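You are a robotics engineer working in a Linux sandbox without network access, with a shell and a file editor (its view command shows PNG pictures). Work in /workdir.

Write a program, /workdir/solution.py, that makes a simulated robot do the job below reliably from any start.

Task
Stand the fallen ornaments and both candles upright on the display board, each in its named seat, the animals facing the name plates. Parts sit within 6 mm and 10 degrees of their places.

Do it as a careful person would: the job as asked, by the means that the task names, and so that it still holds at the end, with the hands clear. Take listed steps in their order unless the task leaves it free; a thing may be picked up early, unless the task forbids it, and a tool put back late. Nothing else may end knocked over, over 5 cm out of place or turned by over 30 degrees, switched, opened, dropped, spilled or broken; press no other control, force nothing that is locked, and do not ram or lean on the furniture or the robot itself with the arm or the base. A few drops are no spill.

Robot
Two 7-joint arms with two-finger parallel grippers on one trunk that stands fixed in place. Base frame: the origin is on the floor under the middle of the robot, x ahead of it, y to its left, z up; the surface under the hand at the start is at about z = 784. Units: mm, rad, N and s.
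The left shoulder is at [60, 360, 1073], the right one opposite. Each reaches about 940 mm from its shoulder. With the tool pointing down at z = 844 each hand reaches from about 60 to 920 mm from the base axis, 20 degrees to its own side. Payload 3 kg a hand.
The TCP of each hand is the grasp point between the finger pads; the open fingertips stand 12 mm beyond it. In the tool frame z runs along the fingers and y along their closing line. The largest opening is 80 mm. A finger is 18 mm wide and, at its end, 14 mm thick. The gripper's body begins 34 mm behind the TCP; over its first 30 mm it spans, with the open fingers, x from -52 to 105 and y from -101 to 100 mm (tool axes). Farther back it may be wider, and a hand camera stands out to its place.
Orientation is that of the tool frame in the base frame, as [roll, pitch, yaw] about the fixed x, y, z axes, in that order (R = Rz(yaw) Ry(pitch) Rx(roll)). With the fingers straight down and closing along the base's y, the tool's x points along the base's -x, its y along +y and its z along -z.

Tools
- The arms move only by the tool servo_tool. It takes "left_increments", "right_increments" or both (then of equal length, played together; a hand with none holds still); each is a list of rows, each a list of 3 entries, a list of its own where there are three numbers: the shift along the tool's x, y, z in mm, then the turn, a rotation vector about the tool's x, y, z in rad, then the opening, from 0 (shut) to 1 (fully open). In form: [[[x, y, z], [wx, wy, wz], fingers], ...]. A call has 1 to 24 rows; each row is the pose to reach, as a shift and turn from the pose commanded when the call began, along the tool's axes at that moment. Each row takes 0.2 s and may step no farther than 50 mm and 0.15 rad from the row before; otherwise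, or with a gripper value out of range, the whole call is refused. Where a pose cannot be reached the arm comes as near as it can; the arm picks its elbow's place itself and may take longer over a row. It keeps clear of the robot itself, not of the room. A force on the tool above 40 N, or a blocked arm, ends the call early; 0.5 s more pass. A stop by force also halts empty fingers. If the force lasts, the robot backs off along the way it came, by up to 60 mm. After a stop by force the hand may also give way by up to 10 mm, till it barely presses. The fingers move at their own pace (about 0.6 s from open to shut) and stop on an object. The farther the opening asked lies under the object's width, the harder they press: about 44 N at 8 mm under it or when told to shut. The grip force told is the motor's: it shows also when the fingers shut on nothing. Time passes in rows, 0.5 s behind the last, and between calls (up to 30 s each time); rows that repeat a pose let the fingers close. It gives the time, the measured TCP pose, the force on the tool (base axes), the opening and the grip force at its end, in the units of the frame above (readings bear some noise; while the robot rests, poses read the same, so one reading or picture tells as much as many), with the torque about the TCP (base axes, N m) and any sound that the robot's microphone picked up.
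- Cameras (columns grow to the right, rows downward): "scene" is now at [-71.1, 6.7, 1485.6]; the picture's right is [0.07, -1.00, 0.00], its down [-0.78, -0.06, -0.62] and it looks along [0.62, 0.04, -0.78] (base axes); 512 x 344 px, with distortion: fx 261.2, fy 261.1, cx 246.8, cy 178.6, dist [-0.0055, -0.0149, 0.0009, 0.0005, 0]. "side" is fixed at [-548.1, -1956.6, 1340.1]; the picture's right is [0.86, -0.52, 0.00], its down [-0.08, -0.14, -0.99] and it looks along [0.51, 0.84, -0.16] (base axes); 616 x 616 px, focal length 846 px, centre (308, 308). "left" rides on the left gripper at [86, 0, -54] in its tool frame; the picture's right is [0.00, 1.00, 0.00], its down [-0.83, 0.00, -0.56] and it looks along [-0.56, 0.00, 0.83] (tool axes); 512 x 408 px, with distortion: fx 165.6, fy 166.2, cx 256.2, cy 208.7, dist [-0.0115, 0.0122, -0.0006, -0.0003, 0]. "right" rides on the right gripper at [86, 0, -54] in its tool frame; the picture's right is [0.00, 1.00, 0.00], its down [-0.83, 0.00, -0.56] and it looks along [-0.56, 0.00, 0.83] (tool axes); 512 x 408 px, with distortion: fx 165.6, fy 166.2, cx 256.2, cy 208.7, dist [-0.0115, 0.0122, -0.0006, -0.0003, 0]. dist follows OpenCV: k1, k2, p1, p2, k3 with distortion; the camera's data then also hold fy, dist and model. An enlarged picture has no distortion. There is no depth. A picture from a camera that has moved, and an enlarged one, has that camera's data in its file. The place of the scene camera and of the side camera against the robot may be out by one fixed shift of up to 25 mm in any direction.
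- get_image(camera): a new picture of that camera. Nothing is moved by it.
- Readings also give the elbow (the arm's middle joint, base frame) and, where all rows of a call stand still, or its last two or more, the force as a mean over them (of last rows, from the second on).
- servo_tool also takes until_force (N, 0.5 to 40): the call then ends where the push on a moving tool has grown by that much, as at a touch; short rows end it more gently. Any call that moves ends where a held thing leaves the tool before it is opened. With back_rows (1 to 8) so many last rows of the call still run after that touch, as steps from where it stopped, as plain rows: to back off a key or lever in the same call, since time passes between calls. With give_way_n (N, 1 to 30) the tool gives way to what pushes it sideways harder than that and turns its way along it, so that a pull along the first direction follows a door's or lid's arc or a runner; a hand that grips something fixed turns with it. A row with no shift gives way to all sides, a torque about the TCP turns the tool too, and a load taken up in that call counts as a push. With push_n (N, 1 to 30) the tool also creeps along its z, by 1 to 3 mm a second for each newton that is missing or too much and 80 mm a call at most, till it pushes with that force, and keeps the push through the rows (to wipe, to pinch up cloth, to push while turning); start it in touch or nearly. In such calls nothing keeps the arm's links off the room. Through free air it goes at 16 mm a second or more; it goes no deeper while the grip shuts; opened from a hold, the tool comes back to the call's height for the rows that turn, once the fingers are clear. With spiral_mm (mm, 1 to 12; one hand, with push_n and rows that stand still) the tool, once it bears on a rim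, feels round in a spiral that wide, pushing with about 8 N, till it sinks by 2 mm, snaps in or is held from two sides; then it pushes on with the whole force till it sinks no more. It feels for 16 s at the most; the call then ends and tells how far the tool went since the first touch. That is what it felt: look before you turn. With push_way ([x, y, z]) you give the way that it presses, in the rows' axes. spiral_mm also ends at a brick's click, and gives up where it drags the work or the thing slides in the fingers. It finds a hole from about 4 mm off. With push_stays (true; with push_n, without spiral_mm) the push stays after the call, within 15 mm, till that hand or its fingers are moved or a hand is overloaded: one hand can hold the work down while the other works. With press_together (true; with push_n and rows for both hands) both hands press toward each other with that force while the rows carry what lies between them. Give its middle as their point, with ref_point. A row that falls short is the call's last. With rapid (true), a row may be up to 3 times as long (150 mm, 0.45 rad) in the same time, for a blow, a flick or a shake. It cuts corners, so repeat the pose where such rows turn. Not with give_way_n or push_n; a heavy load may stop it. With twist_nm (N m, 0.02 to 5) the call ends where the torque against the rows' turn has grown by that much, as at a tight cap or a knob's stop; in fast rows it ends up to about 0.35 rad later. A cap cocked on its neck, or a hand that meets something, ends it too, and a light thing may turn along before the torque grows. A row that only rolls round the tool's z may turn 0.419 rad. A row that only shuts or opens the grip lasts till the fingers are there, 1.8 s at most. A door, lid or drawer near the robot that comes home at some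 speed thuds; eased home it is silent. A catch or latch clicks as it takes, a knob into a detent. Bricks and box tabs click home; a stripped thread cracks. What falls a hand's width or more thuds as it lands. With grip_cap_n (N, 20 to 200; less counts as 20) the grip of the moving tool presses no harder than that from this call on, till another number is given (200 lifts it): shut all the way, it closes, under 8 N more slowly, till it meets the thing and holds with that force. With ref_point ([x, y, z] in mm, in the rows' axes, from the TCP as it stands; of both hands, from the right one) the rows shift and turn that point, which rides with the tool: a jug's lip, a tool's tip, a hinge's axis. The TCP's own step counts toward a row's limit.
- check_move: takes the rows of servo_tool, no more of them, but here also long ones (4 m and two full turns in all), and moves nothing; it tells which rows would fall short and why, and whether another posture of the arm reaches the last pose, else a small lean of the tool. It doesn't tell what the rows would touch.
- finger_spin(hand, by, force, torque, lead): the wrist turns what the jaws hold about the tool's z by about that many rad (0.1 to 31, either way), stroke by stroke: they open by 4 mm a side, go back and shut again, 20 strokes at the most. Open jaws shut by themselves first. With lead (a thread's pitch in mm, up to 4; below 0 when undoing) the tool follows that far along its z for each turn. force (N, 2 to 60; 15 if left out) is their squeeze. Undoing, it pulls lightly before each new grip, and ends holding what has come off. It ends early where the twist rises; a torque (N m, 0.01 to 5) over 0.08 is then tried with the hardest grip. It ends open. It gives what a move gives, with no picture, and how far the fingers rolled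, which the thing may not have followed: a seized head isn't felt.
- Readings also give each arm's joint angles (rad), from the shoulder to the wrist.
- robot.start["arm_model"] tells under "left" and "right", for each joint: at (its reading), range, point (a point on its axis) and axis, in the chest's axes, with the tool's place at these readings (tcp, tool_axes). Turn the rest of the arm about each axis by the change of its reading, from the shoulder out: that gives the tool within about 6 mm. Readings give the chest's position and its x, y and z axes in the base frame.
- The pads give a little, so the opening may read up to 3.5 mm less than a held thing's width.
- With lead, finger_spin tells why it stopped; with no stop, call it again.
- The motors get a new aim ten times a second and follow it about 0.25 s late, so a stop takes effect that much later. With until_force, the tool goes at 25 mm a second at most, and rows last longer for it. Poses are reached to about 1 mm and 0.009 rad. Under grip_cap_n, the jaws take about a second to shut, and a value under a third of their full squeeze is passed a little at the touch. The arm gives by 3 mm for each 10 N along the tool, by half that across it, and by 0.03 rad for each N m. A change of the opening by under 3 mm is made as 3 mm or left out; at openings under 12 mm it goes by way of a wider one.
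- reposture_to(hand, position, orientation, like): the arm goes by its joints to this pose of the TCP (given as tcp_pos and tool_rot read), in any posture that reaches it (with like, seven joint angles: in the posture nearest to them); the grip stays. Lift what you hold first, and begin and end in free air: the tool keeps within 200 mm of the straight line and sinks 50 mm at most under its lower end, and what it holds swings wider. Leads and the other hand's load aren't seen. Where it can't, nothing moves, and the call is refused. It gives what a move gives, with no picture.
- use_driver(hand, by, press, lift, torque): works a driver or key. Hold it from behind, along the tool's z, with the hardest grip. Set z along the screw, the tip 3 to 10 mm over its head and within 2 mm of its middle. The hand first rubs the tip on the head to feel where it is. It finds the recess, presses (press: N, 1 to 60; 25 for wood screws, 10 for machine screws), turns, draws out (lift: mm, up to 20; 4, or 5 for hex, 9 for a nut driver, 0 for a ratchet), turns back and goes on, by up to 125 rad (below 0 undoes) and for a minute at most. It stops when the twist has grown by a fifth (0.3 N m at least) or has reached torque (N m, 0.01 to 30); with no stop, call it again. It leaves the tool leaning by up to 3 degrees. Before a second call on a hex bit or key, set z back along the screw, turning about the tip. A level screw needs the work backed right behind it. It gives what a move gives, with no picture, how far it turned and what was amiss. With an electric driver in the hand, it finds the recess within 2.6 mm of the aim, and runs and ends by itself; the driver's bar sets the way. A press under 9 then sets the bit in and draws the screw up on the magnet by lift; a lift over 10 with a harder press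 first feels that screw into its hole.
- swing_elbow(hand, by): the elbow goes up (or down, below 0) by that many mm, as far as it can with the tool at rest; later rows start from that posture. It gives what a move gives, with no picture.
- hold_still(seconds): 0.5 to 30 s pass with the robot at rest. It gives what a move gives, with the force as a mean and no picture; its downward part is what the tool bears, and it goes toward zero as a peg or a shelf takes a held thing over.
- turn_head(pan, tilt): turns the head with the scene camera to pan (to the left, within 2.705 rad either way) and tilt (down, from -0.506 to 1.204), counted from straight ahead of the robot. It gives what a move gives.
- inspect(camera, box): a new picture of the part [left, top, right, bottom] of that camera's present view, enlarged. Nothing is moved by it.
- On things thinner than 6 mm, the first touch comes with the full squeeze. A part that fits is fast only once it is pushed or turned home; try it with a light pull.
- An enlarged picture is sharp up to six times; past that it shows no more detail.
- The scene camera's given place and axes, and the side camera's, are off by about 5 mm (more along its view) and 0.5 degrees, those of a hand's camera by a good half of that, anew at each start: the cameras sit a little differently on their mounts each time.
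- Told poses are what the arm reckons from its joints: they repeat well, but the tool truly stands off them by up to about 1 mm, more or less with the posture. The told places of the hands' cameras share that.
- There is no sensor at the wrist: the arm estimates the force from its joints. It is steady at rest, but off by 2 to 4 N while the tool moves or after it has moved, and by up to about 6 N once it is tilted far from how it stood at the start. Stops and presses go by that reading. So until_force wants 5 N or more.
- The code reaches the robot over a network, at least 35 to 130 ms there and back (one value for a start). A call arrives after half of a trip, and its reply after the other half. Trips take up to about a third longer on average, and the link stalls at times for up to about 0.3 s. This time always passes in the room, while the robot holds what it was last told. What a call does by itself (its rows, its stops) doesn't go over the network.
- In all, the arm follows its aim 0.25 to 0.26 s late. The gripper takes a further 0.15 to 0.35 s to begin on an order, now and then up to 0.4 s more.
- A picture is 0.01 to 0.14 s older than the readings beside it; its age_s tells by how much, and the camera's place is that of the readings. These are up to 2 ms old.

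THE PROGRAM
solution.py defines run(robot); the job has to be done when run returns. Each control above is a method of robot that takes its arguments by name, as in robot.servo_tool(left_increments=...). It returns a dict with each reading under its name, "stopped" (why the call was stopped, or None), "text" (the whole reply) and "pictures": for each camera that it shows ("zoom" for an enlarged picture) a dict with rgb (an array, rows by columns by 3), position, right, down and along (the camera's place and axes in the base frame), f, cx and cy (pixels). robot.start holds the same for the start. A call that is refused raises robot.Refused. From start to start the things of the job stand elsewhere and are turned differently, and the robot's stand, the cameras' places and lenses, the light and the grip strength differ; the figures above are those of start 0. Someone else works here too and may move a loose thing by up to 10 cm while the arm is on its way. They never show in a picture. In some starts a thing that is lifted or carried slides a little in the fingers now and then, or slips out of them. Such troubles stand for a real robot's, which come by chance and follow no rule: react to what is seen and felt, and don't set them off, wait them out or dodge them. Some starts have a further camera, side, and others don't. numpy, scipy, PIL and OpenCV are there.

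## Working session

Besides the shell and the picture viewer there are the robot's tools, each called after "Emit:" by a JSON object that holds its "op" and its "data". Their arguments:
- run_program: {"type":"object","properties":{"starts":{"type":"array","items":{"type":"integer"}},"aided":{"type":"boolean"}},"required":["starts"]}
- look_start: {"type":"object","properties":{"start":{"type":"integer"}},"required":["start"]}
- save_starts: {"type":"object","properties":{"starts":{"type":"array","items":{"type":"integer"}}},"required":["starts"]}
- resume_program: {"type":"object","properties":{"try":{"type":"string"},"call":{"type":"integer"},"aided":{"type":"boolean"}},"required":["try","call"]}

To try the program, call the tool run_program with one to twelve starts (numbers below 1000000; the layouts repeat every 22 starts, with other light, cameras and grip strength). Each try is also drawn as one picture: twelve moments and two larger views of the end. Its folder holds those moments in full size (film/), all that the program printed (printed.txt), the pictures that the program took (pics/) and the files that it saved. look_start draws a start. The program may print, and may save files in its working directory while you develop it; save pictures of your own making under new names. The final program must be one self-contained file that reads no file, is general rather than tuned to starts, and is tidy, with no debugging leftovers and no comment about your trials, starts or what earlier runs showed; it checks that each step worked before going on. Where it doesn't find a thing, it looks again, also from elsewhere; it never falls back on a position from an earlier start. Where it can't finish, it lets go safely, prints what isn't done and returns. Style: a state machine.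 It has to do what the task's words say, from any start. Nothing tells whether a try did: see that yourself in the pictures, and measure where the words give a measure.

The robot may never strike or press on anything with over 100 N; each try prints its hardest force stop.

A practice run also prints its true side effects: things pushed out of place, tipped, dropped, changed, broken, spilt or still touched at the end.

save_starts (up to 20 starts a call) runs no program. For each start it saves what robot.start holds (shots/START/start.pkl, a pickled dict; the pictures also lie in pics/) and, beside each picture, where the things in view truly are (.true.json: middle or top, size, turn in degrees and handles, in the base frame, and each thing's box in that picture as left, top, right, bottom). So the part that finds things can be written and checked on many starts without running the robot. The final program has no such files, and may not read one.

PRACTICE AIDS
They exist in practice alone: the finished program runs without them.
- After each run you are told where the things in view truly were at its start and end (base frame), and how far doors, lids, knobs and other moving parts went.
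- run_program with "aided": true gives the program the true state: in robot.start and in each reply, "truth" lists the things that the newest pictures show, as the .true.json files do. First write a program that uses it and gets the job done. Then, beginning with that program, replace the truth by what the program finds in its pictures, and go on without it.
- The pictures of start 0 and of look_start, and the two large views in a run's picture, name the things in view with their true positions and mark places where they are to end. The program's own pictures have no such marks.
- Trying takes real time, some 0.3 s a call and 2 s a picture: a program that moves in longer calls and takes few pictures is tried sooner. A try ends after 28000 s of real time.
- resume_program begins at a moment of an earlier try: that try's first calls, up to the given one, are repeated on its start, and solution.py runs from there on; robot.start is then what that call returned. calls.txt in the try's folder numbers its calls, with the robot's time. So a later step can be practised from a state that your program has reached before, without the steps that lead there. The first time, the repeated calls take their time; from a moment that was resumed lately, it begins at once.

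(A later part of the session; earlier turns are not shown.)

```bash
cd /workdir && cat src/60_cell.py src/62_reach.py src/64_survey.py src/66_search.py
```

```text
# ------------------------------------------------------- what the robot knows

class Thing:
    """One thing of the job. Its pose is None while it is held or has not been found."""

    def __init__(self, name):
        self.name, self.shape = name, SHAPES[name]
        self.pose = self.picked_at = self.seat = None
        self.picks = self.setbacks = 0

    @property
    def balls(self):
        return move_balls(self.pose, self.shape.balls)

    @property
    def centre(self):
        return apply(self.pose, self.shape.centre)


class Cell:
    """The robot with its latest readings, and the places of everything round it."""

    def __init__(self, robot):
        self.robot, self.readings = robot, dict(robot.start)
        self.hands = {name: Hand(self, name) for name in HANDS}
        self.cameras = {name: Camera(self, name) for name in HANDS + ("scene",)}
        self.things = [Thing(name) for name in ORDER]
        self.freshener = None
        self.board = None

    def call(self, control, **arguments):
        try:
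            reply = getattr(self.robot, control)(**arguments)
        except self.robot.Refused as refusal:
            raise Refusal(f"{control} was refused: {refusal}") from None
        self.readings.update(reply)
        return reply

    def park_hands(self):
        """Takes both hands out of the way, first the one that came last."""
        for hand in sorted(self.hands.values(), key=lambda hand: -hand.travelled):
            hand.park()

    def on_board(self, points):
        return (np.abs(apply(inverse(self.board), points)[..., :2]) < BOARD_HALF).all(-1)

    def in_board(self, points):
        return self.on_board(points) & (points[:, 2] < self.board[2, 3] + 1)

    def on_table(self, point):
        place = apply(inverse(self.board), point)[:2]
        return any((place > low).all() and (place < high).all() for low, high in TABLE_TOP)

    def ground(self, point):
        """About the height of what a thing at this place lies on."""
        return self.board[2, 3] - (2 if self.on_board(point) else BOARD_THICKNESS - 2)

    def placed(self, without=None):
        return [thing for thing in self.things if thing.pose is not None and thing is not without]

    def free_seats(self, thing):
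        taken = [other.seat for other in self.things if other is not thing]
        return [seat for seat in SEATS if seat.name == thing.name and seat not in taken]

    def screens(self, without=None):
        """The balls of everything that stands on the table."""
        freshener = [] if self.freshener is None else [move_balls(self.freshener, FRESHENER)]
        return [thing.balls for thing in self.placed(without)] + freshener

    def obstacles(self, hand=None, without=None, parked=False, more=()):
        """The room and the placed things, and for a given hand the other arm, as it stands or parked."""
        boxes = [(self.board, low, high) for low, high in FURNITURE] + [(np.eye(4), *ROBOT_STAND), *more]
        balls = [one + (0, 0, 0, 2) for one in self.screens(without)]
        if self.freshener is None:
            boxes.append((self.board, *BEHIND_BOARD))
        if hand:
            other_boxes, other_balls = hand.other.solid(hand.other.home if parked else None)
            boxes, balls = boxes + other_boxes, balls + other_balls
        return Obstacles(boxes, balls)


# ------------------------------------------------------------------ reaching

class Reach:
    """A hand's way to a goal: through free air to the entry, and straight on from there.

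    The planners add what it is for: the thing's place at the goal, the grasp on it and its purpose,
    the seat, or the other hand's reach to take the thing over.
    """

    def __init__(self, hand, way, joints, cost, number):
        self.hand, self.entry, self.goal = hand, way[0], way[-1]
        self.joints, self.cost, self.number = joints, cost, number
        self.place = self.grasp = self.purpose = self.seat = self.takes = None

    def enter(self):
        self.hand.travel(self.joints[0], self.entry)


def crowding(gaps, least, ample):
    """What it costs to pass this close to something; under the least gap it cannot be done."""
    return np.where(gaps < least, np.inf, 2 * (np.maximum(0, ample - gaps) / (ample - least)) ** 2)


def reaches(hand, ways, costs, obstacles, limit=192):
    """Yields those of the ways (n, k, 4, 4) that the arm can follow, roughly the cheapest first."""
    order, waiting = np.argsort(costs)[:min(limit, np.isfinite(costs).sum())], []
    while len(order):
        batch, order = order[:24], order[24:]
        joints, effort = hand.arm.postures(ways[batch, -1])
        links = hand.arm.outline(joints.reshape(-1, 7))[1]
        effort += crowding(obstacles.ball_gap(links), 10, 45).reshape(effort.shape)
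        effort += costs[batch, None] + 0.06 * np.abs(joints - hand.joints).sum(2)
        effort += 3 * (np.abs(joints[:, :, None] - hand.shunned).max(3) < 0.4).sum(2)
        for number, postures, efforts in zip(batch, joints, effort):
            waiting += [(efforts[k], number, postures[k]) for k in np.argsort(efforts)[:min(3, np.isfinite(efforts).sum())]]
        waiting.sort(key=lambda one: one[0])
        while waiting and (not len(order) or waiting[0][0] < costs[order[0]] + 1):
            cost, number, posture = waiting.pop(0)
            path = hand.arm.follow(posture, ways[number])
            if path is None:
                continue
            tools, links = hand.arm.outline(path)
            own = ball_gaps(move_balls(tools, np.vstack([Gripper.at(OPENING).points, WRIST_BALLS])), hand.arm.column)
            if obstacles.ball_gap(links).min() > 8 and own.min() > 20:
                waiting = [one for one in waiting if one[1] != number]
                yield Reach(hand, ways[number], path, cost, number)


def viewpoints(hand, target, attitudes, distances):
    """Tool poses from which the hand's camera looks at the target; an attitude is (yaw, lean)."""
    mount = hand.cell.cameras[hand.name].mount
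    tools = [hanging((0, 0, 0), yaw, lean) for yaw, lean in attitudes]
    return np.array([shifted(tool, target - apply(tool @ mount, Z * distance)) for distance in distances for tool in tools])


def plan_view(hand, points, distance, obstacles, screens, toll, leans):
    """A reach for a clear view of the points. The toll gives the costs of the ways (n, 3) from them to the eye."""
    target = points.mean(0)
    tools = viewpoints(hand, target, itertools.product(range(0, 360, 20), leans), (distance, distance + 60, distance + 130))
    eyes = apply(tools, hand.cell.cameras[hand.name].mount[:3, 3])
    costs = crowding(obstacles.hand_gap(tools, hand.width), 20, 45) + np.linalg.norm(eyes - target, axis=1) / 120
    costs += toll(unit(eyes - target)) + [6 * screens.hide(eye, points).mean() for eye in eyes]
    return next(reaches(hand, tools[:, None], costs, obstacles), None)


def plan_look(hand, points, distance, earlier=(), subject=None):
    """A reach for a view from above, and from another side than the earlier eyes had."""
    def toll(ways):
        apart = np.arccos(np.clip(ways @ unit(np.reshape(earlier, (-1, 3)) - points.mean(0)).T, -1, 1)) / DEG
        return np.maximum(0, 0.7 - ways[:, 2]) * 4 + np.maximum(0, 50 - apart).sum(1) / 12

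    cell = hand.cell
    leaves = [move_balls(subject.pose, subject.shape.foliage)] if subject else []
    screens = Obstacles([(np.eye(4), *ROBOT_STAND)], [hand.arm.column, *cell.screens(subject), *leaves])
    return plan_view(hand, points, distance, cell.obstacles(hand, parked=True), screens, toll, (0, 20, -20, 40))


def plan_watch(holder, goal):
    """A reach for the other hand to watch from the side while the holder sets its load down and draws back."""
    cell, shape, tools = holder.cell, holder.load.shape, np.array([shifted(goal, Z * 16), goal, backed(goal, 35), backed(goal, 70)])
    path, room = holder.arm.follow(holder.joints, tools), cell.obstacles(holder.other)
    if path is None:
        return None
    solids = [holder.solid(joints, holder.grasp.opening) for joints in path]
    obstacles = Obstacles(room.boxes.boxes + [box for boxes, _ in solids for box in boxes],
                          [room.balls] + [one for _, balls in solids for one in balls])
    frame = tools[0] @ inverse(holder.grasp.tool)
    screens = Obstacles(solids[0][0], holder.solid(path[0], gripper=False)[1] + cell.screens() + [move_balls(frame, shape.foliage)])
    return plan_view(holder.other, shape.landmarks(frame), 200, obstacles, screens,
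                     lambda ways: 5 * (1 - np.abs(ways @ goal[:3, 1])), (0, 15, 30, 42))


# ---------------------------------------------------- looking round the table

BOARD_PLAY = (30, 30, 3, 0.0002, 0.0002, 0.05)
NEARBY_PLAY = (2, 2, 0.5, 0.0002, 0.0002, 0.003)
FIXED = (0.01,) * 3 + (0.00001,) * 3


def spot_board(cell):
    """Finds the board roughly with the head's camera. If that fails, the head turns and the hands draw back."""
    scene, (pan, tilt) = cell.cameras["scene"], cell.readings["head pan, tilt"]
    for draw_back in (False, True):
        for hand in cell.hands.values() if draw_back else ():
            hand.line(shifted(hand.tool, (min(0, 300 - hand.tool[0, 3]), 0, max(0, 1080 - hand.tool[2, 3]))), touch=TOUCH_N)
        for aside in (0, 0.35, -0.35):
            if abs(cell.readings["head pan, tilt"][0] - pan - aside) > 0.05:
                cell.call("turn_head", pan=pan + aside, tilt=tilt)
                scene.adopt(cell.call("get_image", camera="scene")["pictures"]["scene"])
            near = pose(None, (550, 0, TABLE_HEIGHT + BOARD_THICKNESS))
            board, score = match_board(scene.look(), near, 300, range(-24, 25, 3), 5)
            if score > 0.6:
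                return board
    raise Trouble("the display board is not to be seen")


def board_balls(board, ys, radius):
    return move_balls(board, np.array([(0, y, 0, radius) for y in ys], float))


def measure_cast(view, board):
    """The camera's colour cast, from the bare table in front of the board."""
    points = apply(board, [(x, y, -BOARD_THICKNESS) for x in range(-150, -80, 10) for y in range(-330, 331, 15)])
    points = points[view.sees(points)]
    if len(points) > 15:
        view.camera.cast[1:] = np.clip(np.median(view.sample(view.tones, points[None])[0], 0) - TABLE_TONE, -0.12, 0.12)[1:]


def board_views(hand):
    """Pictures of the board from several sides, taken with the hand's camera."""
    cell, views = hand.cell, []
    side = math.copysign(110, hand.arm.shoulder[1])
    for yaw, lean in ((0, 0), (0, 25), (80, 0), (170, -15), (-80, 0)):
        attitudes = [(yaw + more, lean) for more in (0, 15, -15)]
        tools = np.vstack([viewpoints(hand, apply(cell.board, (x, side, 0)), attitudes, (230, 270, 320)) for x in (-10, -70)])
        obstacles = cell.obstacles(hand)
        costs = crowding(obstacles.hand_gap(tools, hand.width), 25, 45) + np.arange(len(tools)) / 10
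        reach = next(reaches(hand, tools[:, None], costs, obstacles), None)
        if reach:
            reach.enter()
            views.append(cell.cameras[hand.name].look(board_balls(cell.board, (side - 130, side + 130), 100)))
            if len(views) == 1:
                board, score = match_board(views[0], cell.board, 60, range(-4, 5), 3)
                cell.board = board if score > 0.5 else cell.board
                measure_cast(views[0], cell.board)
    return views


def align_cameras(cell):
    """Finds the board exactly, and by it the errors in the mounts of all three cameras."""
    scene = cell.cameras["scene"]
    cell.board = spot_board(cell)
    views = []
    for hand in cell.hands.values():
        hand.other.park()
        views += board_views(hand)
        hand.park()
    cell.board, met = calibrate(cell.board, views, BOARD_PLAY, (4, 4, 4, 0.007, 0.007, 0.007), cell.screens())
    if met < 0.6:
        raise Trouble("the hands' cameras do not make out the board")
    whole = scene.look(board_balls(cell.board, (-300, 300), 130))
    seen, _ = match_board(whole, cell.board, 70, range(-3, 4), 3)
    scene.error = inverse(scene.mount) @ shifted(scene.frame, (cell.board - seen)[:3, 3])
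    views = [scene.look(board_balls(cell.board, (y,), 100)) for y in (-220, 0, 220)]
    calibrate(cell.board, views, FIXED, (15, 15, 15, 0.009, 0.009, 0.009), cell.screens())
    measure_cast(whole, cell.board)


GOOD, SURE, DOUBTFUL = 0.7, 0.5, 0.42
MOST_SETBACKS = 6
SEARCH_ORDER = ("flowers", "tiger", "spray", "candle", "lion", "panda", "rhino")


def zoom_on(camera, shape, frame):
    """An enlarged picture of a thing. Over the board, the picture's place is set true by the board's edges."""
    cell, pot_alone = camera.cell, shape.leafy and camera.hand
    view = camera.look([(*apply(frame, Z * 40), 100) if pot_alone else (*apply(frame, shape.centre), shape.radius + 35)])
    if cell.on_board(frame[:3, 3]):
        board, met = calibrate(cell.board, [view], NEARBY_PLAY, FIXED, cell.screens() + [move_balls(frame, shape.balls)])
        if met > 0.6:
            view.told = cell.board @ inverse(board) @ view.told
    return view


def overview(cell):
    corners = [(x, y, 30, 150) for x in (-220, 300) for y in (-330, 330)] + [(345, 0, 150, 80)]
    return cell.cameras["scene"].look(move_balls(cell.board, np.array(corners, float)))


def spot_freshener(cell, view):
    """Finds the air freshener, a tall pale can behind the board that the hands must keep clear of."""
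    probes = [((0, 27 * side, z), (0, 49 * side, z), 0.1) for side in (1, -1) for z in range(15, 200, 20)]
    probes += [((-12, y, z), (-out, y, 0), 0.08) for y in (-12, 0, 12) for z, out in ((6, 20), (14, 28))]
    probes += [((26, y, 208), (56, y, 212), 0.17) for y in (-12, 0, 12)]
    inner, outer, weights = (np.array(column, float) for column in zip(*probes))
    places = apply(cell.board, [(x, y, -BOARD_THICKNESS) for x in range(100, 386, 5) for y in range(-330, 351, 5)])
    ahead = unit((places - view.eye) * (1, 1, 0))
    axes = np.stack([ahead, np.cross(Z, ahead), np.broadcast_to(Z, ahead.shape)], 1)
    inner, outer, paleness = places[:, None] + inner @ axes, places[:, None] + outer @ axes, view.tones @ np.float32((1, -2, 3))
    scores = (np.clip(view.sample(paleness, inner) - view.sample(paleness, outer), -0.4, 0.4) * view.inside(outer)) @ weights
    for thing in cell.placed():
        scores[cdist(places, apply(thing.pose, thing.shape.spheres[:, :3])).min(1) < 35] = 0
    best = (scores > scores.max() - 0.08) & (np.linalg.norm(places - places[scores.argmax()], axis=1) < 40)
    if scores.max() > 0.8:
        cell.freshener = pose(cell.board[:3, :3], places[best].mean(0))


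def sightings(cell, thing, view):
    """Places on the table where the picture has the thing's colour and no other thing is known."""
    shape, places = thing.shape, []
    others = np.vstack([(0, 0, -1e4, 0)] + [move_balls(other.pose, other.shape.balls[other.shape.balls[:, 3] < 17])
                                            for other in cell.placed(thing)])
    height = cell.board[2, 3] + (80 if shape.leafy else 5)
    for ray in spots(view, shape):
        place = view.eye + ray * (height - view.eye[2]) / min(ray[2], -0.05)
        if cell.on_table(place + shape.leafy * 60 * unit(cell.board[:3, 3] - place)) and view.sees(place[None], [others])[0]:
            places.append(place)
    return places


def identify(cell, thing, view, place):
    """How the thing would best lie about this place to explain the picture: (agreement, pose)."""
    shape, screens, found = thing.shape, cell.screens(thing), [(0.0, None)]
    place = next((seen for seen in sightings(cell, thing, view) if np.linalg.norm(seen - place) < shape.radius + 10), place)
    for guess in resting_guesses(view, shape, place, cell.ground(place), screens):
        guess = shifted(guess, Z * (cell.ground(apply(guess, shape.centre)) - cell.ground(place)))
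        for reaches in (NEAR_SEARCH, WIDE_SEARCH):
            frame = fit_resting(shape, guess, [view], screens, reaches)
            if all(np.linalg.norm(apply(frame, shape.centre) - other.centre) > 28 for other in cell.placed(thing)):
                found.append((agreement(shape, frame, view, screens), frame))
    return max(found, key=lambda one: one[0])


def search(cell, thing, view):
    """Looks for the thing in a wide picture, and more closely wherever that has its colour."""
    found = [(SURE, None)]
    for place in sightings(cell, thing, view)[:4]:
        close = view.camera.look([(*place, thing.shape.radius + 45)])
        found.append(identify(cell, thing, close, place))
        if found[-1][0] > GOOD:
            break
    thing.pose = max(found, key=lambda one: one[0])[1]


def confirm(cell, thing, view):
    """Checks that the thing is still where it was. If it has been moved, its pose is renewed or dropped."""
    shape, screens = thing.shape, cell.screens(thing)
    for closely in (False, True):
        view = zoom_on(view.camera, shape, thing.pose) if closely else view
        frame = fit_resting(shape, thing.pose, [view], screens)
        score = agreement(shape, frame, view, screens)
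        if score > SURE and not departs(frame, thing.pose, 9, 12, shape.centre):
            return
    if view.sees(shape.outline(thing.pose, view.eye)[0], screens).mean() > 0.45:
        thing.pose, thing.seat = frame if score > GOOD else None, None


def sweep(cell, missing):
    """Looks for things that the head does not see from above each part of the table."""
    for x, y in itertools.product((-170, 60, 260), (-240, 0, 240)):
        hand = cell.hands["left" if y > 0 else "right"]
        if any(thing.pose is None for thing in missing):
            hand.other.park()
            reach = plan_look(hand, apply(cell.board, [(x, y, 0)]), 330)
            if reach:
                reach.enter()
                view = cell.cameras[hand.name].look([(*apply(cell.board, (x, y, 0)), 220)])
                for thing in missing:
                    if thing.pose is None:
                        search(cell, thing, view)
    for thing in missing:
        thing.setbacks += 2 * (thing.pose is None)


def survey(cell):
    """Brings the places of all things up to date, with both hands out of the way."""
    cell.park_hands()
    view = overview(cell)
    for thing in cell.placed():
        confirm(cell, thing, view)
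    for thing in sorted(cell.things, key=lambda thing: SEARCH_ORDER.index(thing.name)):
        if thing.pose is None:
            search(cell, thing, view)
    spot_freshener(cell, view)
    sweep(cell, [thing for thing in cell.things if thing.pose is None and thing.setbacks < MOST_SETBACKS])


def locate(cell, thing, views):
    """Fits a thing that rests somewhere to the views, the newest first; that one has to bear it out."""
    shape, screens = thing.shape, cell.screens(thing)
    frames = [fit_resting(shape, thing.pose, views[:1], screens, reaches) for reaches in (NEAR_SEARCH, WIDE_SEARCH)]
    frames += [fit_resting(shape, nearest(seat.poses(cell.board), thing.pose), views[:1], screens)
               for seat in cell.free_seats(thing) if difference(seat.poses(cell.board)[0], thing.pose)[0] < 40]
    found = [(agreement(shape, frame, views[0], screens), frame) for frame in frames]
    if max(score for score, _ in found) < GOOD and not shape.leafy:
        score, frame = identify(cell, thing, views[0], thing.centre)
        found.append((score - 0.1, frame))
    score, frame = max(found, key=lambda one: one[0])
    if score < DOUBTFUL:
        thing.pose = thing.seat = None
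        search(cell, thing, views[0].camera.look())
        raise Trouble(f"the {thing.name} is not where it was")
    current = views[:1] + [view for view in views[1:] if not departs(
        frame, fit_resting(shape, frame, [view], screens), 5 if view.camera.hand else 10, 15, shape.centre)]
    thing.pose = fit_resting(shape, frame, current, screens)


def examine(cell, thing):
    """Takes a close look at the thing with a hand's camera. Returns the views that it was fitted to."""
    shape = thing.shape
    views = [zoom_on(cell.cameras["scene"], shape, thing.pose)]
    for hand in sorted(cell.hands.values(), key=lambda hand: np.linalg.norm(hand.arm.shoulder - thing.centre)):
        reach = plan_look(hand, shape.landmarks(thing.pose), 200, [views[0].eye], thing)
        if reach:
            hand.other.park()
            reach.enter()
            views.insert(0, zoom_on(cell.cameras[hand.name], shape, thing.pose))
            break
    locate(cell, thing, views)
    return views
```

```bash
cd /workdir && cat src/70_plans.py src/80_skills.py
```

```text
# ------------------------------------------------------------------ planning

APPROACH, HOVER = 70.0, 45.0
SEAT_LEAN = 41
STANDING_HEADROOM = 6.0
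PURPOSES = {"seat": 0.0, "stand": 3.0, "pass": 3.5, "lay": 14.0, "shift": 0.0}
MEETING_PLACES = ((405, 0, 885), (385, 0, 915), (385, 0, 965))


def approaches(tools):
    return np.stack([backed(tools, distance) for distance in (APPROACH, 40, 15, 0)], 1)


def descents(tools):
    return np.stack([shifted(tools, Z * height) for height in (HOVER, 20, 0)], 1)


def clearance(obstacles, tools, opening):
    """The least clearance of the hand over each row of tool poses (n, k, 4, 4)."""
    flat = tools.reshape(-1, 4, 4)
    gaps = [obstacles.hand_gap(flat[first:first + 200], opening) for first in range(0, len(flat), 200)]
    return np.concatenate(gaps).reshape(tools.shape[:2]).min(1)


def seats_directly(shape, grasp):
    return shape.leafy or grasp.lean <= SEAT_LEAN


def plan_lowering(hand, thing, grasp, places, costs, room):
    """A reach that sets the held thing down at one of the places, with this much room round it."""
    cell, tools = hand.cell, places @ grasp.tool
    obstacles, ways = cell.obstacles(hand, thing, parked=True), descents(tools)
    others = np.vstack([(0, 0, -1e4, 0), *cell.screens(thing)])
    costs = costs + crowding(clearance(obstacles, np.concatenate([ways, approaches(tools)], 1), grasp.opening), 2, 10)
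    costs += crowding(obstacles.hand_gap(ways[:, 0], grasp.opening), 5, 25) / 2
    for number in np.flatnonzero(np.isfinite(costs)):
        balls = move_balls(places[number], thing.shape.balls)
        costs[number] += crowding(ball_gaps(balls[None], others)[0], room, 2 * room + 10)
        costs[number] += crowding(obstacles.ball_gap(balls[None] + (0, 0, HOVER, 0))[0], 3, 10)
    reach = next(reaches(hand, ways, costs, obstacles, 48), None)
    if reach:
        reach.place = places[reach.number]
    return reach


def plan_seating(hand, thing, grasp):
    """A reach that sets the held thing into a free seat of its name; the reach's seat says which."""
    cell = hand.cell
    seats, places = zip(*[(seat, place) for seat in cell.free_seats(thing) for place in seat.poses(cell.board)])
    costs = np.array([grasp.lean / 30 + 0.002 * seat.centre[1] * -np.sign(hand.arm.shoulder[1]) for seat in seats])
    reach = plan_lowering(hand, thing, grasp, np.array(places), costs, 2)
    if reach:
        reach.seat = seats[reach.number]
    return reach


def plan_putting(hand, thing, grasp, rotation):
    """A reach that puts the held thing on the free table before the board, tilted as by the rotation."""
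    cell, shape = hand.cell, thing.shape
    wanted = 240 if shape.leafy else np.clip(cell.free_seats(thing)[0].centre[1], -120, 120)
    sites = list(itertools.product((-150, -200), range(-240, 241, 80), range(0, 360, 30)))
    places = np.array([cell.board @ shape.resting(turn(Z, yaw) @ rotation, (x, y, -BOARD_THICKNESS)) for x, y, yaw in sites])
    costs = np.array([abs(y - wanted) / 300 + (-150 - x) / 150 for x, y, _ in sites])
    return plan_lowering(hand, thing, grasp, places, costs, 35)


def plan_shifting(hand, thing, grasp, frame):
    """A reach that lays the thing down as it lay at this pose, but a little farther from the others."""
    cell, shape = hand.cell, thing.shape
    others, obstacles = np.vstack([(0, 0, -1e4, 0), *cell.screens(thing)]), cell.obstacles(hand, thing, parked=True)
    shifts = np.array([(x, y, 0) for x in (-5, -15, -30) for y in range(-30, -81, -10)]) @ cell.board[:3, :3].T
    places = np.array([shifted(frame, shift) for shift in shifts])
    ways, feet = approaches(places @ grasp.tool), apply(inverse(cell.board) @ places, shape.spheres[:, :3])
    costs = np.linalg.norm(shifts, axis=1) / 150 + crowding(ball_gaps(move_balls(places, shape.balls), others), 5, 80)
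    costs += crowding(clearance(obstacles, ways, grasp.opening), 2, 10)
    costs += crowding((feet[..., :2] - FURNITURE[0][0][:2]).min((1, 2)), 25, 50)
    costs += crowding((np.abs(feet[..., :2]) - BOARD_HALF).max(2).min(1), 6, 12) + crowding(-shifts[:, 0], 0, 15) / 2
    reach = next(reaches(hand, ways, costs, obstacles), None)
    if reach:
        reach.place = places[reach.number]
    return reach


def mutual_gaps(one, other, relative, fine=False):
    """Gaps between two grippers, for poses (n, 4, 4) of the other in the frame of the one."""
    def gaps(gripper, frames, of):
        return gripper.boxes.distance(apply(frames, (of.fine_points if fine else of.points)[:, :3])).min(1)

    return np.minimum(gaps(one, relative, other), gaps(other, inverse(relative), one))


def passing_gap(given, taken, relative):
    """The least gap between the grippers while the taker comes in and the giver draws back."""
    coming = np.array([backed(relative, distance) for distance in (0, 12, 30, 60)])
    going = np.array([shifted(relative, Z * distance) for distance in (0, 12, 30, 60)])
    return min(mutual_gaps(Gripper.at(given.width), Gripper.at(taken.opening), coming, True).min(),
               mutual_gaps(Gripper.at(given.opening), Gripper.at(taken.width), going, True).min())


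@functools.cache
def takings(shape):
    """The grasps by which a second hand may take a thing over, as tool poses in its frame."""
    options = [(grasp, variant @ grasp.tool) for grasp in shape.grasps if seats_directly(shape, grasp)
               for variant in shape.variants(np.eye(4))]
    return [grasp for grasp, _ in options], np.array([tool for _, tool in options])


@functools.cache
def partners(shape, grasp):
    """The best grasps for taking the thing from a hand that holds it like this, with what they cost."""
    grasps, tools = takings(shape)
    relative, own = inverse(grasp.tool) @ tools, np.array([other.cost + other.lean / 30 for other in grasps])
    narrowest = Gripper.at(min(other.opening for other in grasps))
    least, found = own + crowding(mutual_gaps(Gripper.at(grasp.width), narrowest, relative), 2.5, 10), []
    for number in np.argsort(least)[:min(60, np.isfinite(least).sum())]:
        if len(found) > 3 and least[number] > found[3][0]:
            break
        other = grasps[number]
        cost = own[number] + crowding(passing_gap(grasp, other, relative[number]), 2.5, 10)
        if np.isfinite(cost):
            found = sorted(found + [(float(cost), Grasp(tools[number], other.width, other.cost))], key=lambda one: one[0])
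    return found


def meeting_poses(giver, grasp, other):
    """Poses of a thing between the hands, such that each hand comes from its own side and from above."""
    ahead, side = grasp.tool[:3, 2], np.sign(giver.arm.shoulder[1])
    own = tool_pose((grasp.tool[:3, 3] + other.tool[:3, 3]) / 2, ahead + other.tool[:3, 2], other.tool[:3, 2] - ahead)
    attitudes = list(itertools.product((0, 30, -30, 60, -60), (0, 30, 60), (0, 25, -25)))
    frames = [pose(turn(Z, yaw) @ turn(Y, -pitch) @ turn(X, roll)) @ tool_pose((0, 0, 0), -Z, Y * side) @ inverse(own)
              for yaw, pitch, roll in attitudes]
    costs = [np.abs(attitude) @ (0.004, 0.002, 0.004) + place[2] / 100 for place in MEETING_PLACES for attitude in attitudes]
    return np.array([shifted(frame, place) for place in MEETING_PLACES for frame in frames]), np.array(costs) - min(costs)


def plan_pass(giver, thing, grasp):
    """The giver's reach to a meeting of the hands; with it comes the taker's reach."""
    cell, taker, obstacles = giver.cell, giver.other, giver.cell.obstacles(without=thing)
    seatings = [(cost, plan_seating(taker, thing, other), other) for cost, other in partners(thing.shape, grasp)[:4]]
    for seating, other in sorted([(cost + reach.cost, other) for cost, reach, other in seatings if reach], key=lambda one: one[0]):
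        frames, costs = meeting_poses(giver, grasp, other)
        giving, taking = approaches(frames @ grasp.tool), approaches(frames @ other.tool)
        costs += crowding(np.minimum(clearance(obstacles, giving, grasp.opening), clearance(obstacles, taking, other.opening)), 15, 35)
        costs += sum(hand.arm.postures(ways[:, -1])[1].min(1) for hand, ways in ((giver, giving), (taker, taking))) * 0.7
        for gives in itertools.islice(reaches(giver, giving, costs, obstacles, 24), 6):
            arm = giver.solid(gives.joints[-1], gripper=False)[1]
            way, arms = taking[[gives.number]], Obstacles(obstacles.boxes.boxes, [obstacles.balls, *arm])
            takes = next(reaches(taker, way, crowding(clearance(arms, way, other.opening), 8, 20), arms), None)
            if takes and Obstacles([(np.eye(4), *ROBOT_STAND)], taker.solid(takes.joints[-1], gripper=False)[1]).hand_gap(
                    giving[gives.number], grasp.opening).min() > 8:
                gives.takes, takes.grasp = takes, other
                gives.cost = (gives.cost + takes.cost) / 2 + seating - seatings[0][0]
                return gives
    return None


def plan_onward(hand, thing, grasp, purpose, picked_at):
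    if purpose == "seat":
        return plan_seating(hand, thing, grasp)
    if purpose == "pass":
        return plan_pass(hand, thing, grasp)
    if purpose == "shift":
        return plan_shifting(hand, thing, grasp, picked_at)
    return plan_putting(hand, thing, grasp, np.eye(3) if purpose == "stand" else picked_at[:3, :3])


def purpose_cost(shape, grasp, purpose):
    """How ill a grasp suits a purpose: to seat the thing, stand it up, pass it on, lay it aside or shift it."""
    if purpose == "seat":
        return grasp.lean / 30 if seats_directly(shape, grasp) else np.inf
    if purpose == "stand":
        return float(crowding(grasp.headroom, STANDING_HEADROOM, 16))
    if purpose == "pass":
        return partners(shape, grasp)[0][0] if not shape.leafy and partners(shape, grasp) else np.inf
    return 0.0


def pick_obstacles(cell, thing):
    """What a hand must keep clear of to grip the thing, the ground that it lies on included."""
    ground = pose(None, (*thing.centre[:2], min(thing.shape.lowest(thing.pose), cell.ground(thing.centre) + 3)))
    return cell.obstacles(without=thing, more=[(ground, (-70, -70, -9), (70, 70, 0))])


def pick_options(cell, thing):
    """The grasps that there is room for: each with the thing's pose that it belongs to, its way in and its cost."""
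    shape, obstacles, options = thing.shape, pick_obstacles(cell, thing), []
    frames, floor = shape.variants(thing.pose), thing.shape.lowest(thing.pose)
    for grasp in shape.grasps:
        tools = frames @ grasp.tool
        lowest = apply(tools, Gripper.at(grasp.opening).points[:, :3])[..., 2].min(1)
        options += [(grasp, frames[k], tools[k]) for k in np.flatnonzero((lowest > floor + 1) & (tools[:, 2, 2] < 0.15))]
    if not options:
        return [], [], None, np.zeros(0)
    grasps, frames, tools = zip(*options)
    ways, openings = approaches(np.array(tools)), np.array([grasp.opening for grasp in grasps])
    costs, everything = np.array([grasp.cost for grasp in grasps]), cell.obstacles()
    for opening in set(openings):
        same = openings == opening
        passed = np.concatenate([ways[same], shifted(ways[same, -1:], Z * 30)], 1)
        costs[same] += crowding(clearance(obstacles, passed, opening), 1.5, 9)
        costs[same] += crowding(clearance(everything, ways[same, :1], opening), 4, 25) / 2
    return grasps, frames, ways, costs


def plan_pick(cell, thing, purposes):
    """The best reach to grip the thing for one of the purposes; with it come its grasp and purpose."""
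    grasps, frames, ways, costs = pick_options(cell, thing)
    best = None
    for purpose in purposes if np.isfinite(costs).any() else ():
        bound = min(best.cost - PURPOSES[purpose] if best else np.inf, np.sort(costs)[:24][-1] if purpose == "pass" else np.inf)
        totals = np.array([cost + PURPOSES[purpose] + purpose_cost(thing.shape, grasp, purpose) if cost <= bound and cost < np.inf
                           else np.inf for grasp, cost in zip(grasps, costs)])
        for hand in cell.hands.values():
            tried = set()
            for reach in reaches(hand, ways, totals, cell.obstacles(hand, parked=True)):
                grasp = grasps[reach.number]
                if len(tried) > 8 or (best and reach.cost > best.cost):
                    break
                onward = None if grasp in tried else plan_onward(hand, thing, grasp, purpose, frames[reach.number])
                tried.add(grasp)
                if onward:
                    reach.cost += onward.cost / 2
                    reach.grasp, reach.place, reach.purpose = grasp, frames[reach.number], purpose
                    best = reach if best is None or reach.cost < best.cost else best
                    break
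    return best


# ------------------------------------------------------------------ handling

RIM_HEIGHT = 4.7
RIM_SEARCH = ((0, 0), (0, 0), (2.5, 0), (-2.5, 0), (0, 2), (0, -2))


def grip(hand, thing, grasp, frame):
    """Shuts the fingers on the thing at this pose, and checks by their opening that they hold it as meant."""
    width = hand.shut()
    if not grasp.width - 9 < width < min(grasp.width + 6, grasp.opening - 3):
        raise Trouble(f"the {hand.name} hand met {width:.0f} mm in place of the {thing.name}'s {grasp.width:.0f} mm")
    off = apply(inverse(frame @ grasp.tool), hand.tool[:3, 3]) * (1, 0, 1)
    hand.load, hand.grasp = thing, Grasp(grasp.tool @ pose(None, off), grasp.width)


def close_in(hand, thing, goal):
    if hand.line(backed(goal, 45), 10, PULL_N) or hand.feel(goal) > 4:
        raise Trouble(f"the {hand.name} hand met something on its way to the {thing.name}")


def pick_up(thing, reach, views):
    """Grips the thing. Returns False, without touching it, if a last look calls for another plan."""
    hand, grasp, shape = reach.hand, reach.grasp, thing.shape
    cell = hand.cell
    hand.other.park()
    hand.open(grasp.opening)
    reach.enter()
    views.insert(0, zoom_on(cell.cameras[hand.name], shape, thing.pose))
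    locate(cell, thing, views)
    place = nearest(shape.variants(thing.pose), reach.place)
    goal = place @ grasp.tool
    if departs(goal, reach.goal, 8, 8) or clearance(pick_obstacles(cell, thing), approaches(goal[None]), grasp.opening)[0] < 0:
        return False
    close_in(hand, thing, goal)
    grip(hand, thing, grasp, place)
    thing.pose, thing.seat, thing.picked_at = None, None, place
    thing.picks += 1
    return True


def measure_load(hand, helper):
    """Sees how the held thing sits in the fingers, with the hand's own camera and one that looks from the side."""
    def tried(guess, reaches, handicap):
        frame = fit(shape, guess, views, HELD_PLAY, screens, reaches, pads)
        return np.average([agreement(shape, frame, view, screens) for view in views], weights=(2, 1)) - handicap, frame

    cell, shape, believed = hand.cell, hand.load.shape, hand.load_pose
    views = [zoom_on(camera, shape, believed) for camera in (helper, cell.cameras[hand.name])]
    pads, screens = backed(hand.tool, -PAD_MIDDLE), cell.screens()
    found = [tried(believed, NEAR_SEARCH, 0), tried(believed, WIDE_SEARCH, 0.01)]
    if max(score for score, _ in found) < GOOD and abs(unit(views[0].eye - pads[:3, 3]) @ pads[:3, 1]) > 0.3:
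        found += [tried(guess, NEAR_SEARCH, 0.04) for guess in held_guesses(views[0], shape, believed, pads, screens)]
    score, frame = max(found, key=lambda one: one[0])
    if score > 0.35:
        hand.grasp = Grasp(inverse(frame) @ hand.tool, hand.grasp.width)
    return views


def hand_over(gives):
    """Passes the held thing to the other hand. Returns False if it has moved in the fingers too far for this plan."""
    giver, taker, grasp = gives.hand, gives.takes.hand, gives.takes.grasp
    thing, planned = giver.load, giver.grasp
    giver.travel(gives.joints[-1], gives.goal)
    taker.open(grasp.opening)
    gives.takes.enter()
    measure_load(giver, giver.cell.cameras[taker.name])
    goal = giver.load_pose @ grasp.tool
    if departs(giver.grasp.tool, planned.tool, 12, 15) or passing_gap(giver.grasp, grasp, inverse(giver.tool) @ goal) < 1:
        return False
    close_in(taker, thing, goal)
    grip(taker, thing, grasp, giver.load_pose)
    let_go(giver)
    taker.check({"stopped": None})
    return True


def let_go(hand):
    """Opens the fingers and draws the hand back along them."""
    opening = hand.grasp.opening
    hand.load = hand.grasp = None
    hand.open(opening)
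    hand.line(backed(hand.tool, APPROACH), 6, PULL_N)


def post_watch(holder, goal):
    """Brings the other hand's camera to watch a setting down; if there is no room, the head's has to do."""
    reach = plan_watch(holder, goal)
    if reach:
        reach.hand.open(OPENING)
        reach.enter()
    return holder.cell.cameras[reach.hand.name if reach else "scene"]


def lower(hand, goal):
    """Feels down to the goal and a little beyond. Returns how far above it the held thing came to bear."""
    hand.settle(shifted(goal, Z * (POCKET_DEPTH + 4)))
    hand.feel(shifted(goal, -Z * 7), 2)
    return hand.tool[2, 3] - goal[2, 3]


def set_down(reach):
    """Sets the held thing on the reach's place and returns the views of it there.

    Returns None, still holding it, if it has moved in the fingers too far for this plan.
    """
    hand, thing, place, seat = reach.hand, reach.hand.load, reach.place, reach.seat
    cell = hand.cell
    hand.other.park()
    reach.enter()
    watcher = post_watch(hand, reach.goal)
    for attempt, aside in enumerate(RIM_SEARCH):
        for height in (HOVER, 16)[bool(attempt):]:
            if hand.line(shifted(place @ hand.grasp.tool, Z * height), 6, PULL_N):
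                raise Trouble(f"the {thing.name} met something on its way down")
            measure_load(hand, watcher)
            goal = place @ hand.grasp.tool
            if departs(goal, reach.goal, 15, 15) or clearance(cell.obstacles(hand), descents(goal[None]), hand.grasp.opening)[0] < 0:
                return None
        height = lower(hand, shifted(goal, (*aside, 0)))
        measure_load(hand, watcher)
        if not seat or (height < RIM_HEIGHT and sits_in(cell, seat, hand.load_pose)):
            thing.pose = hand.load_pose
            let_go(hand)
            return [zoom_on(camera, thing.shape, thing.pose) for camera in (watcher, cell.cameras[hand.name])]
        hand.line(shifted(hand.tool, Z * 8), 4, PULL_N)
    raise Trouble(f"the {thing.name} does not go into its seat")


def shift_aside(hand):
    """Lifts the gripped thing a little and lays it down farther from the others."""
    thing, start = hand.load, hand.tool
    reach = plan_shifting(hand, thing, hand.grasp, thing.picked_at)
    if reach:
        shift = (reach.place - thing.picked_at)[:3, 3]
        hand.line(shifted(start, Z * 12 + shift * (0.5, 0, 0)), 4, PULL_N)
        hand.line(shifted(start, Z * 12 + shift), 5, PULL_N)
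        hand.feel(shifted(hand.tool, Z * (start[2, 3] - hand.tool[2, 3])), 2)
    thing.pose = shifted(thing.picked_at, (hand.tool - start)[:3, 3] * (1, 1, 0))
    let_go(hand)


def sits_in(cell, seat, frame):
    """Whether a thing at this pose stands in the seat: in place, facing the right way, with no foot on the rim."""
    off = inverse(nearest(seat.poses(cell.board), frame)) @ frame
    feet = apply(off, border(np.zeros(3), seat.half - 4, seat.round)[0])
    return not departs(off, np.eye(4), 5, 180 if seat.round else 8) and is_upright(off) and feet[:, 2].max() < RIM_HEIGHT


def check_seat(cell, thing, views):
    """Measures whether the thing stands in a free seat of its name, and notes that seat."""
    thing.seat = None
    for seat in cell.free_seats(thing) if is_upright(thing.pose) else ():
        if difference(seat.poses(cell.board)[0], thing.pose)[0] < 12 and sits_in(
                cell, seat, fit(thing.shape, thing.pose, views, SEATED_PLAY, cell.screens(thing))):
            thing.seat = seat
    return thing.seat is not None
```

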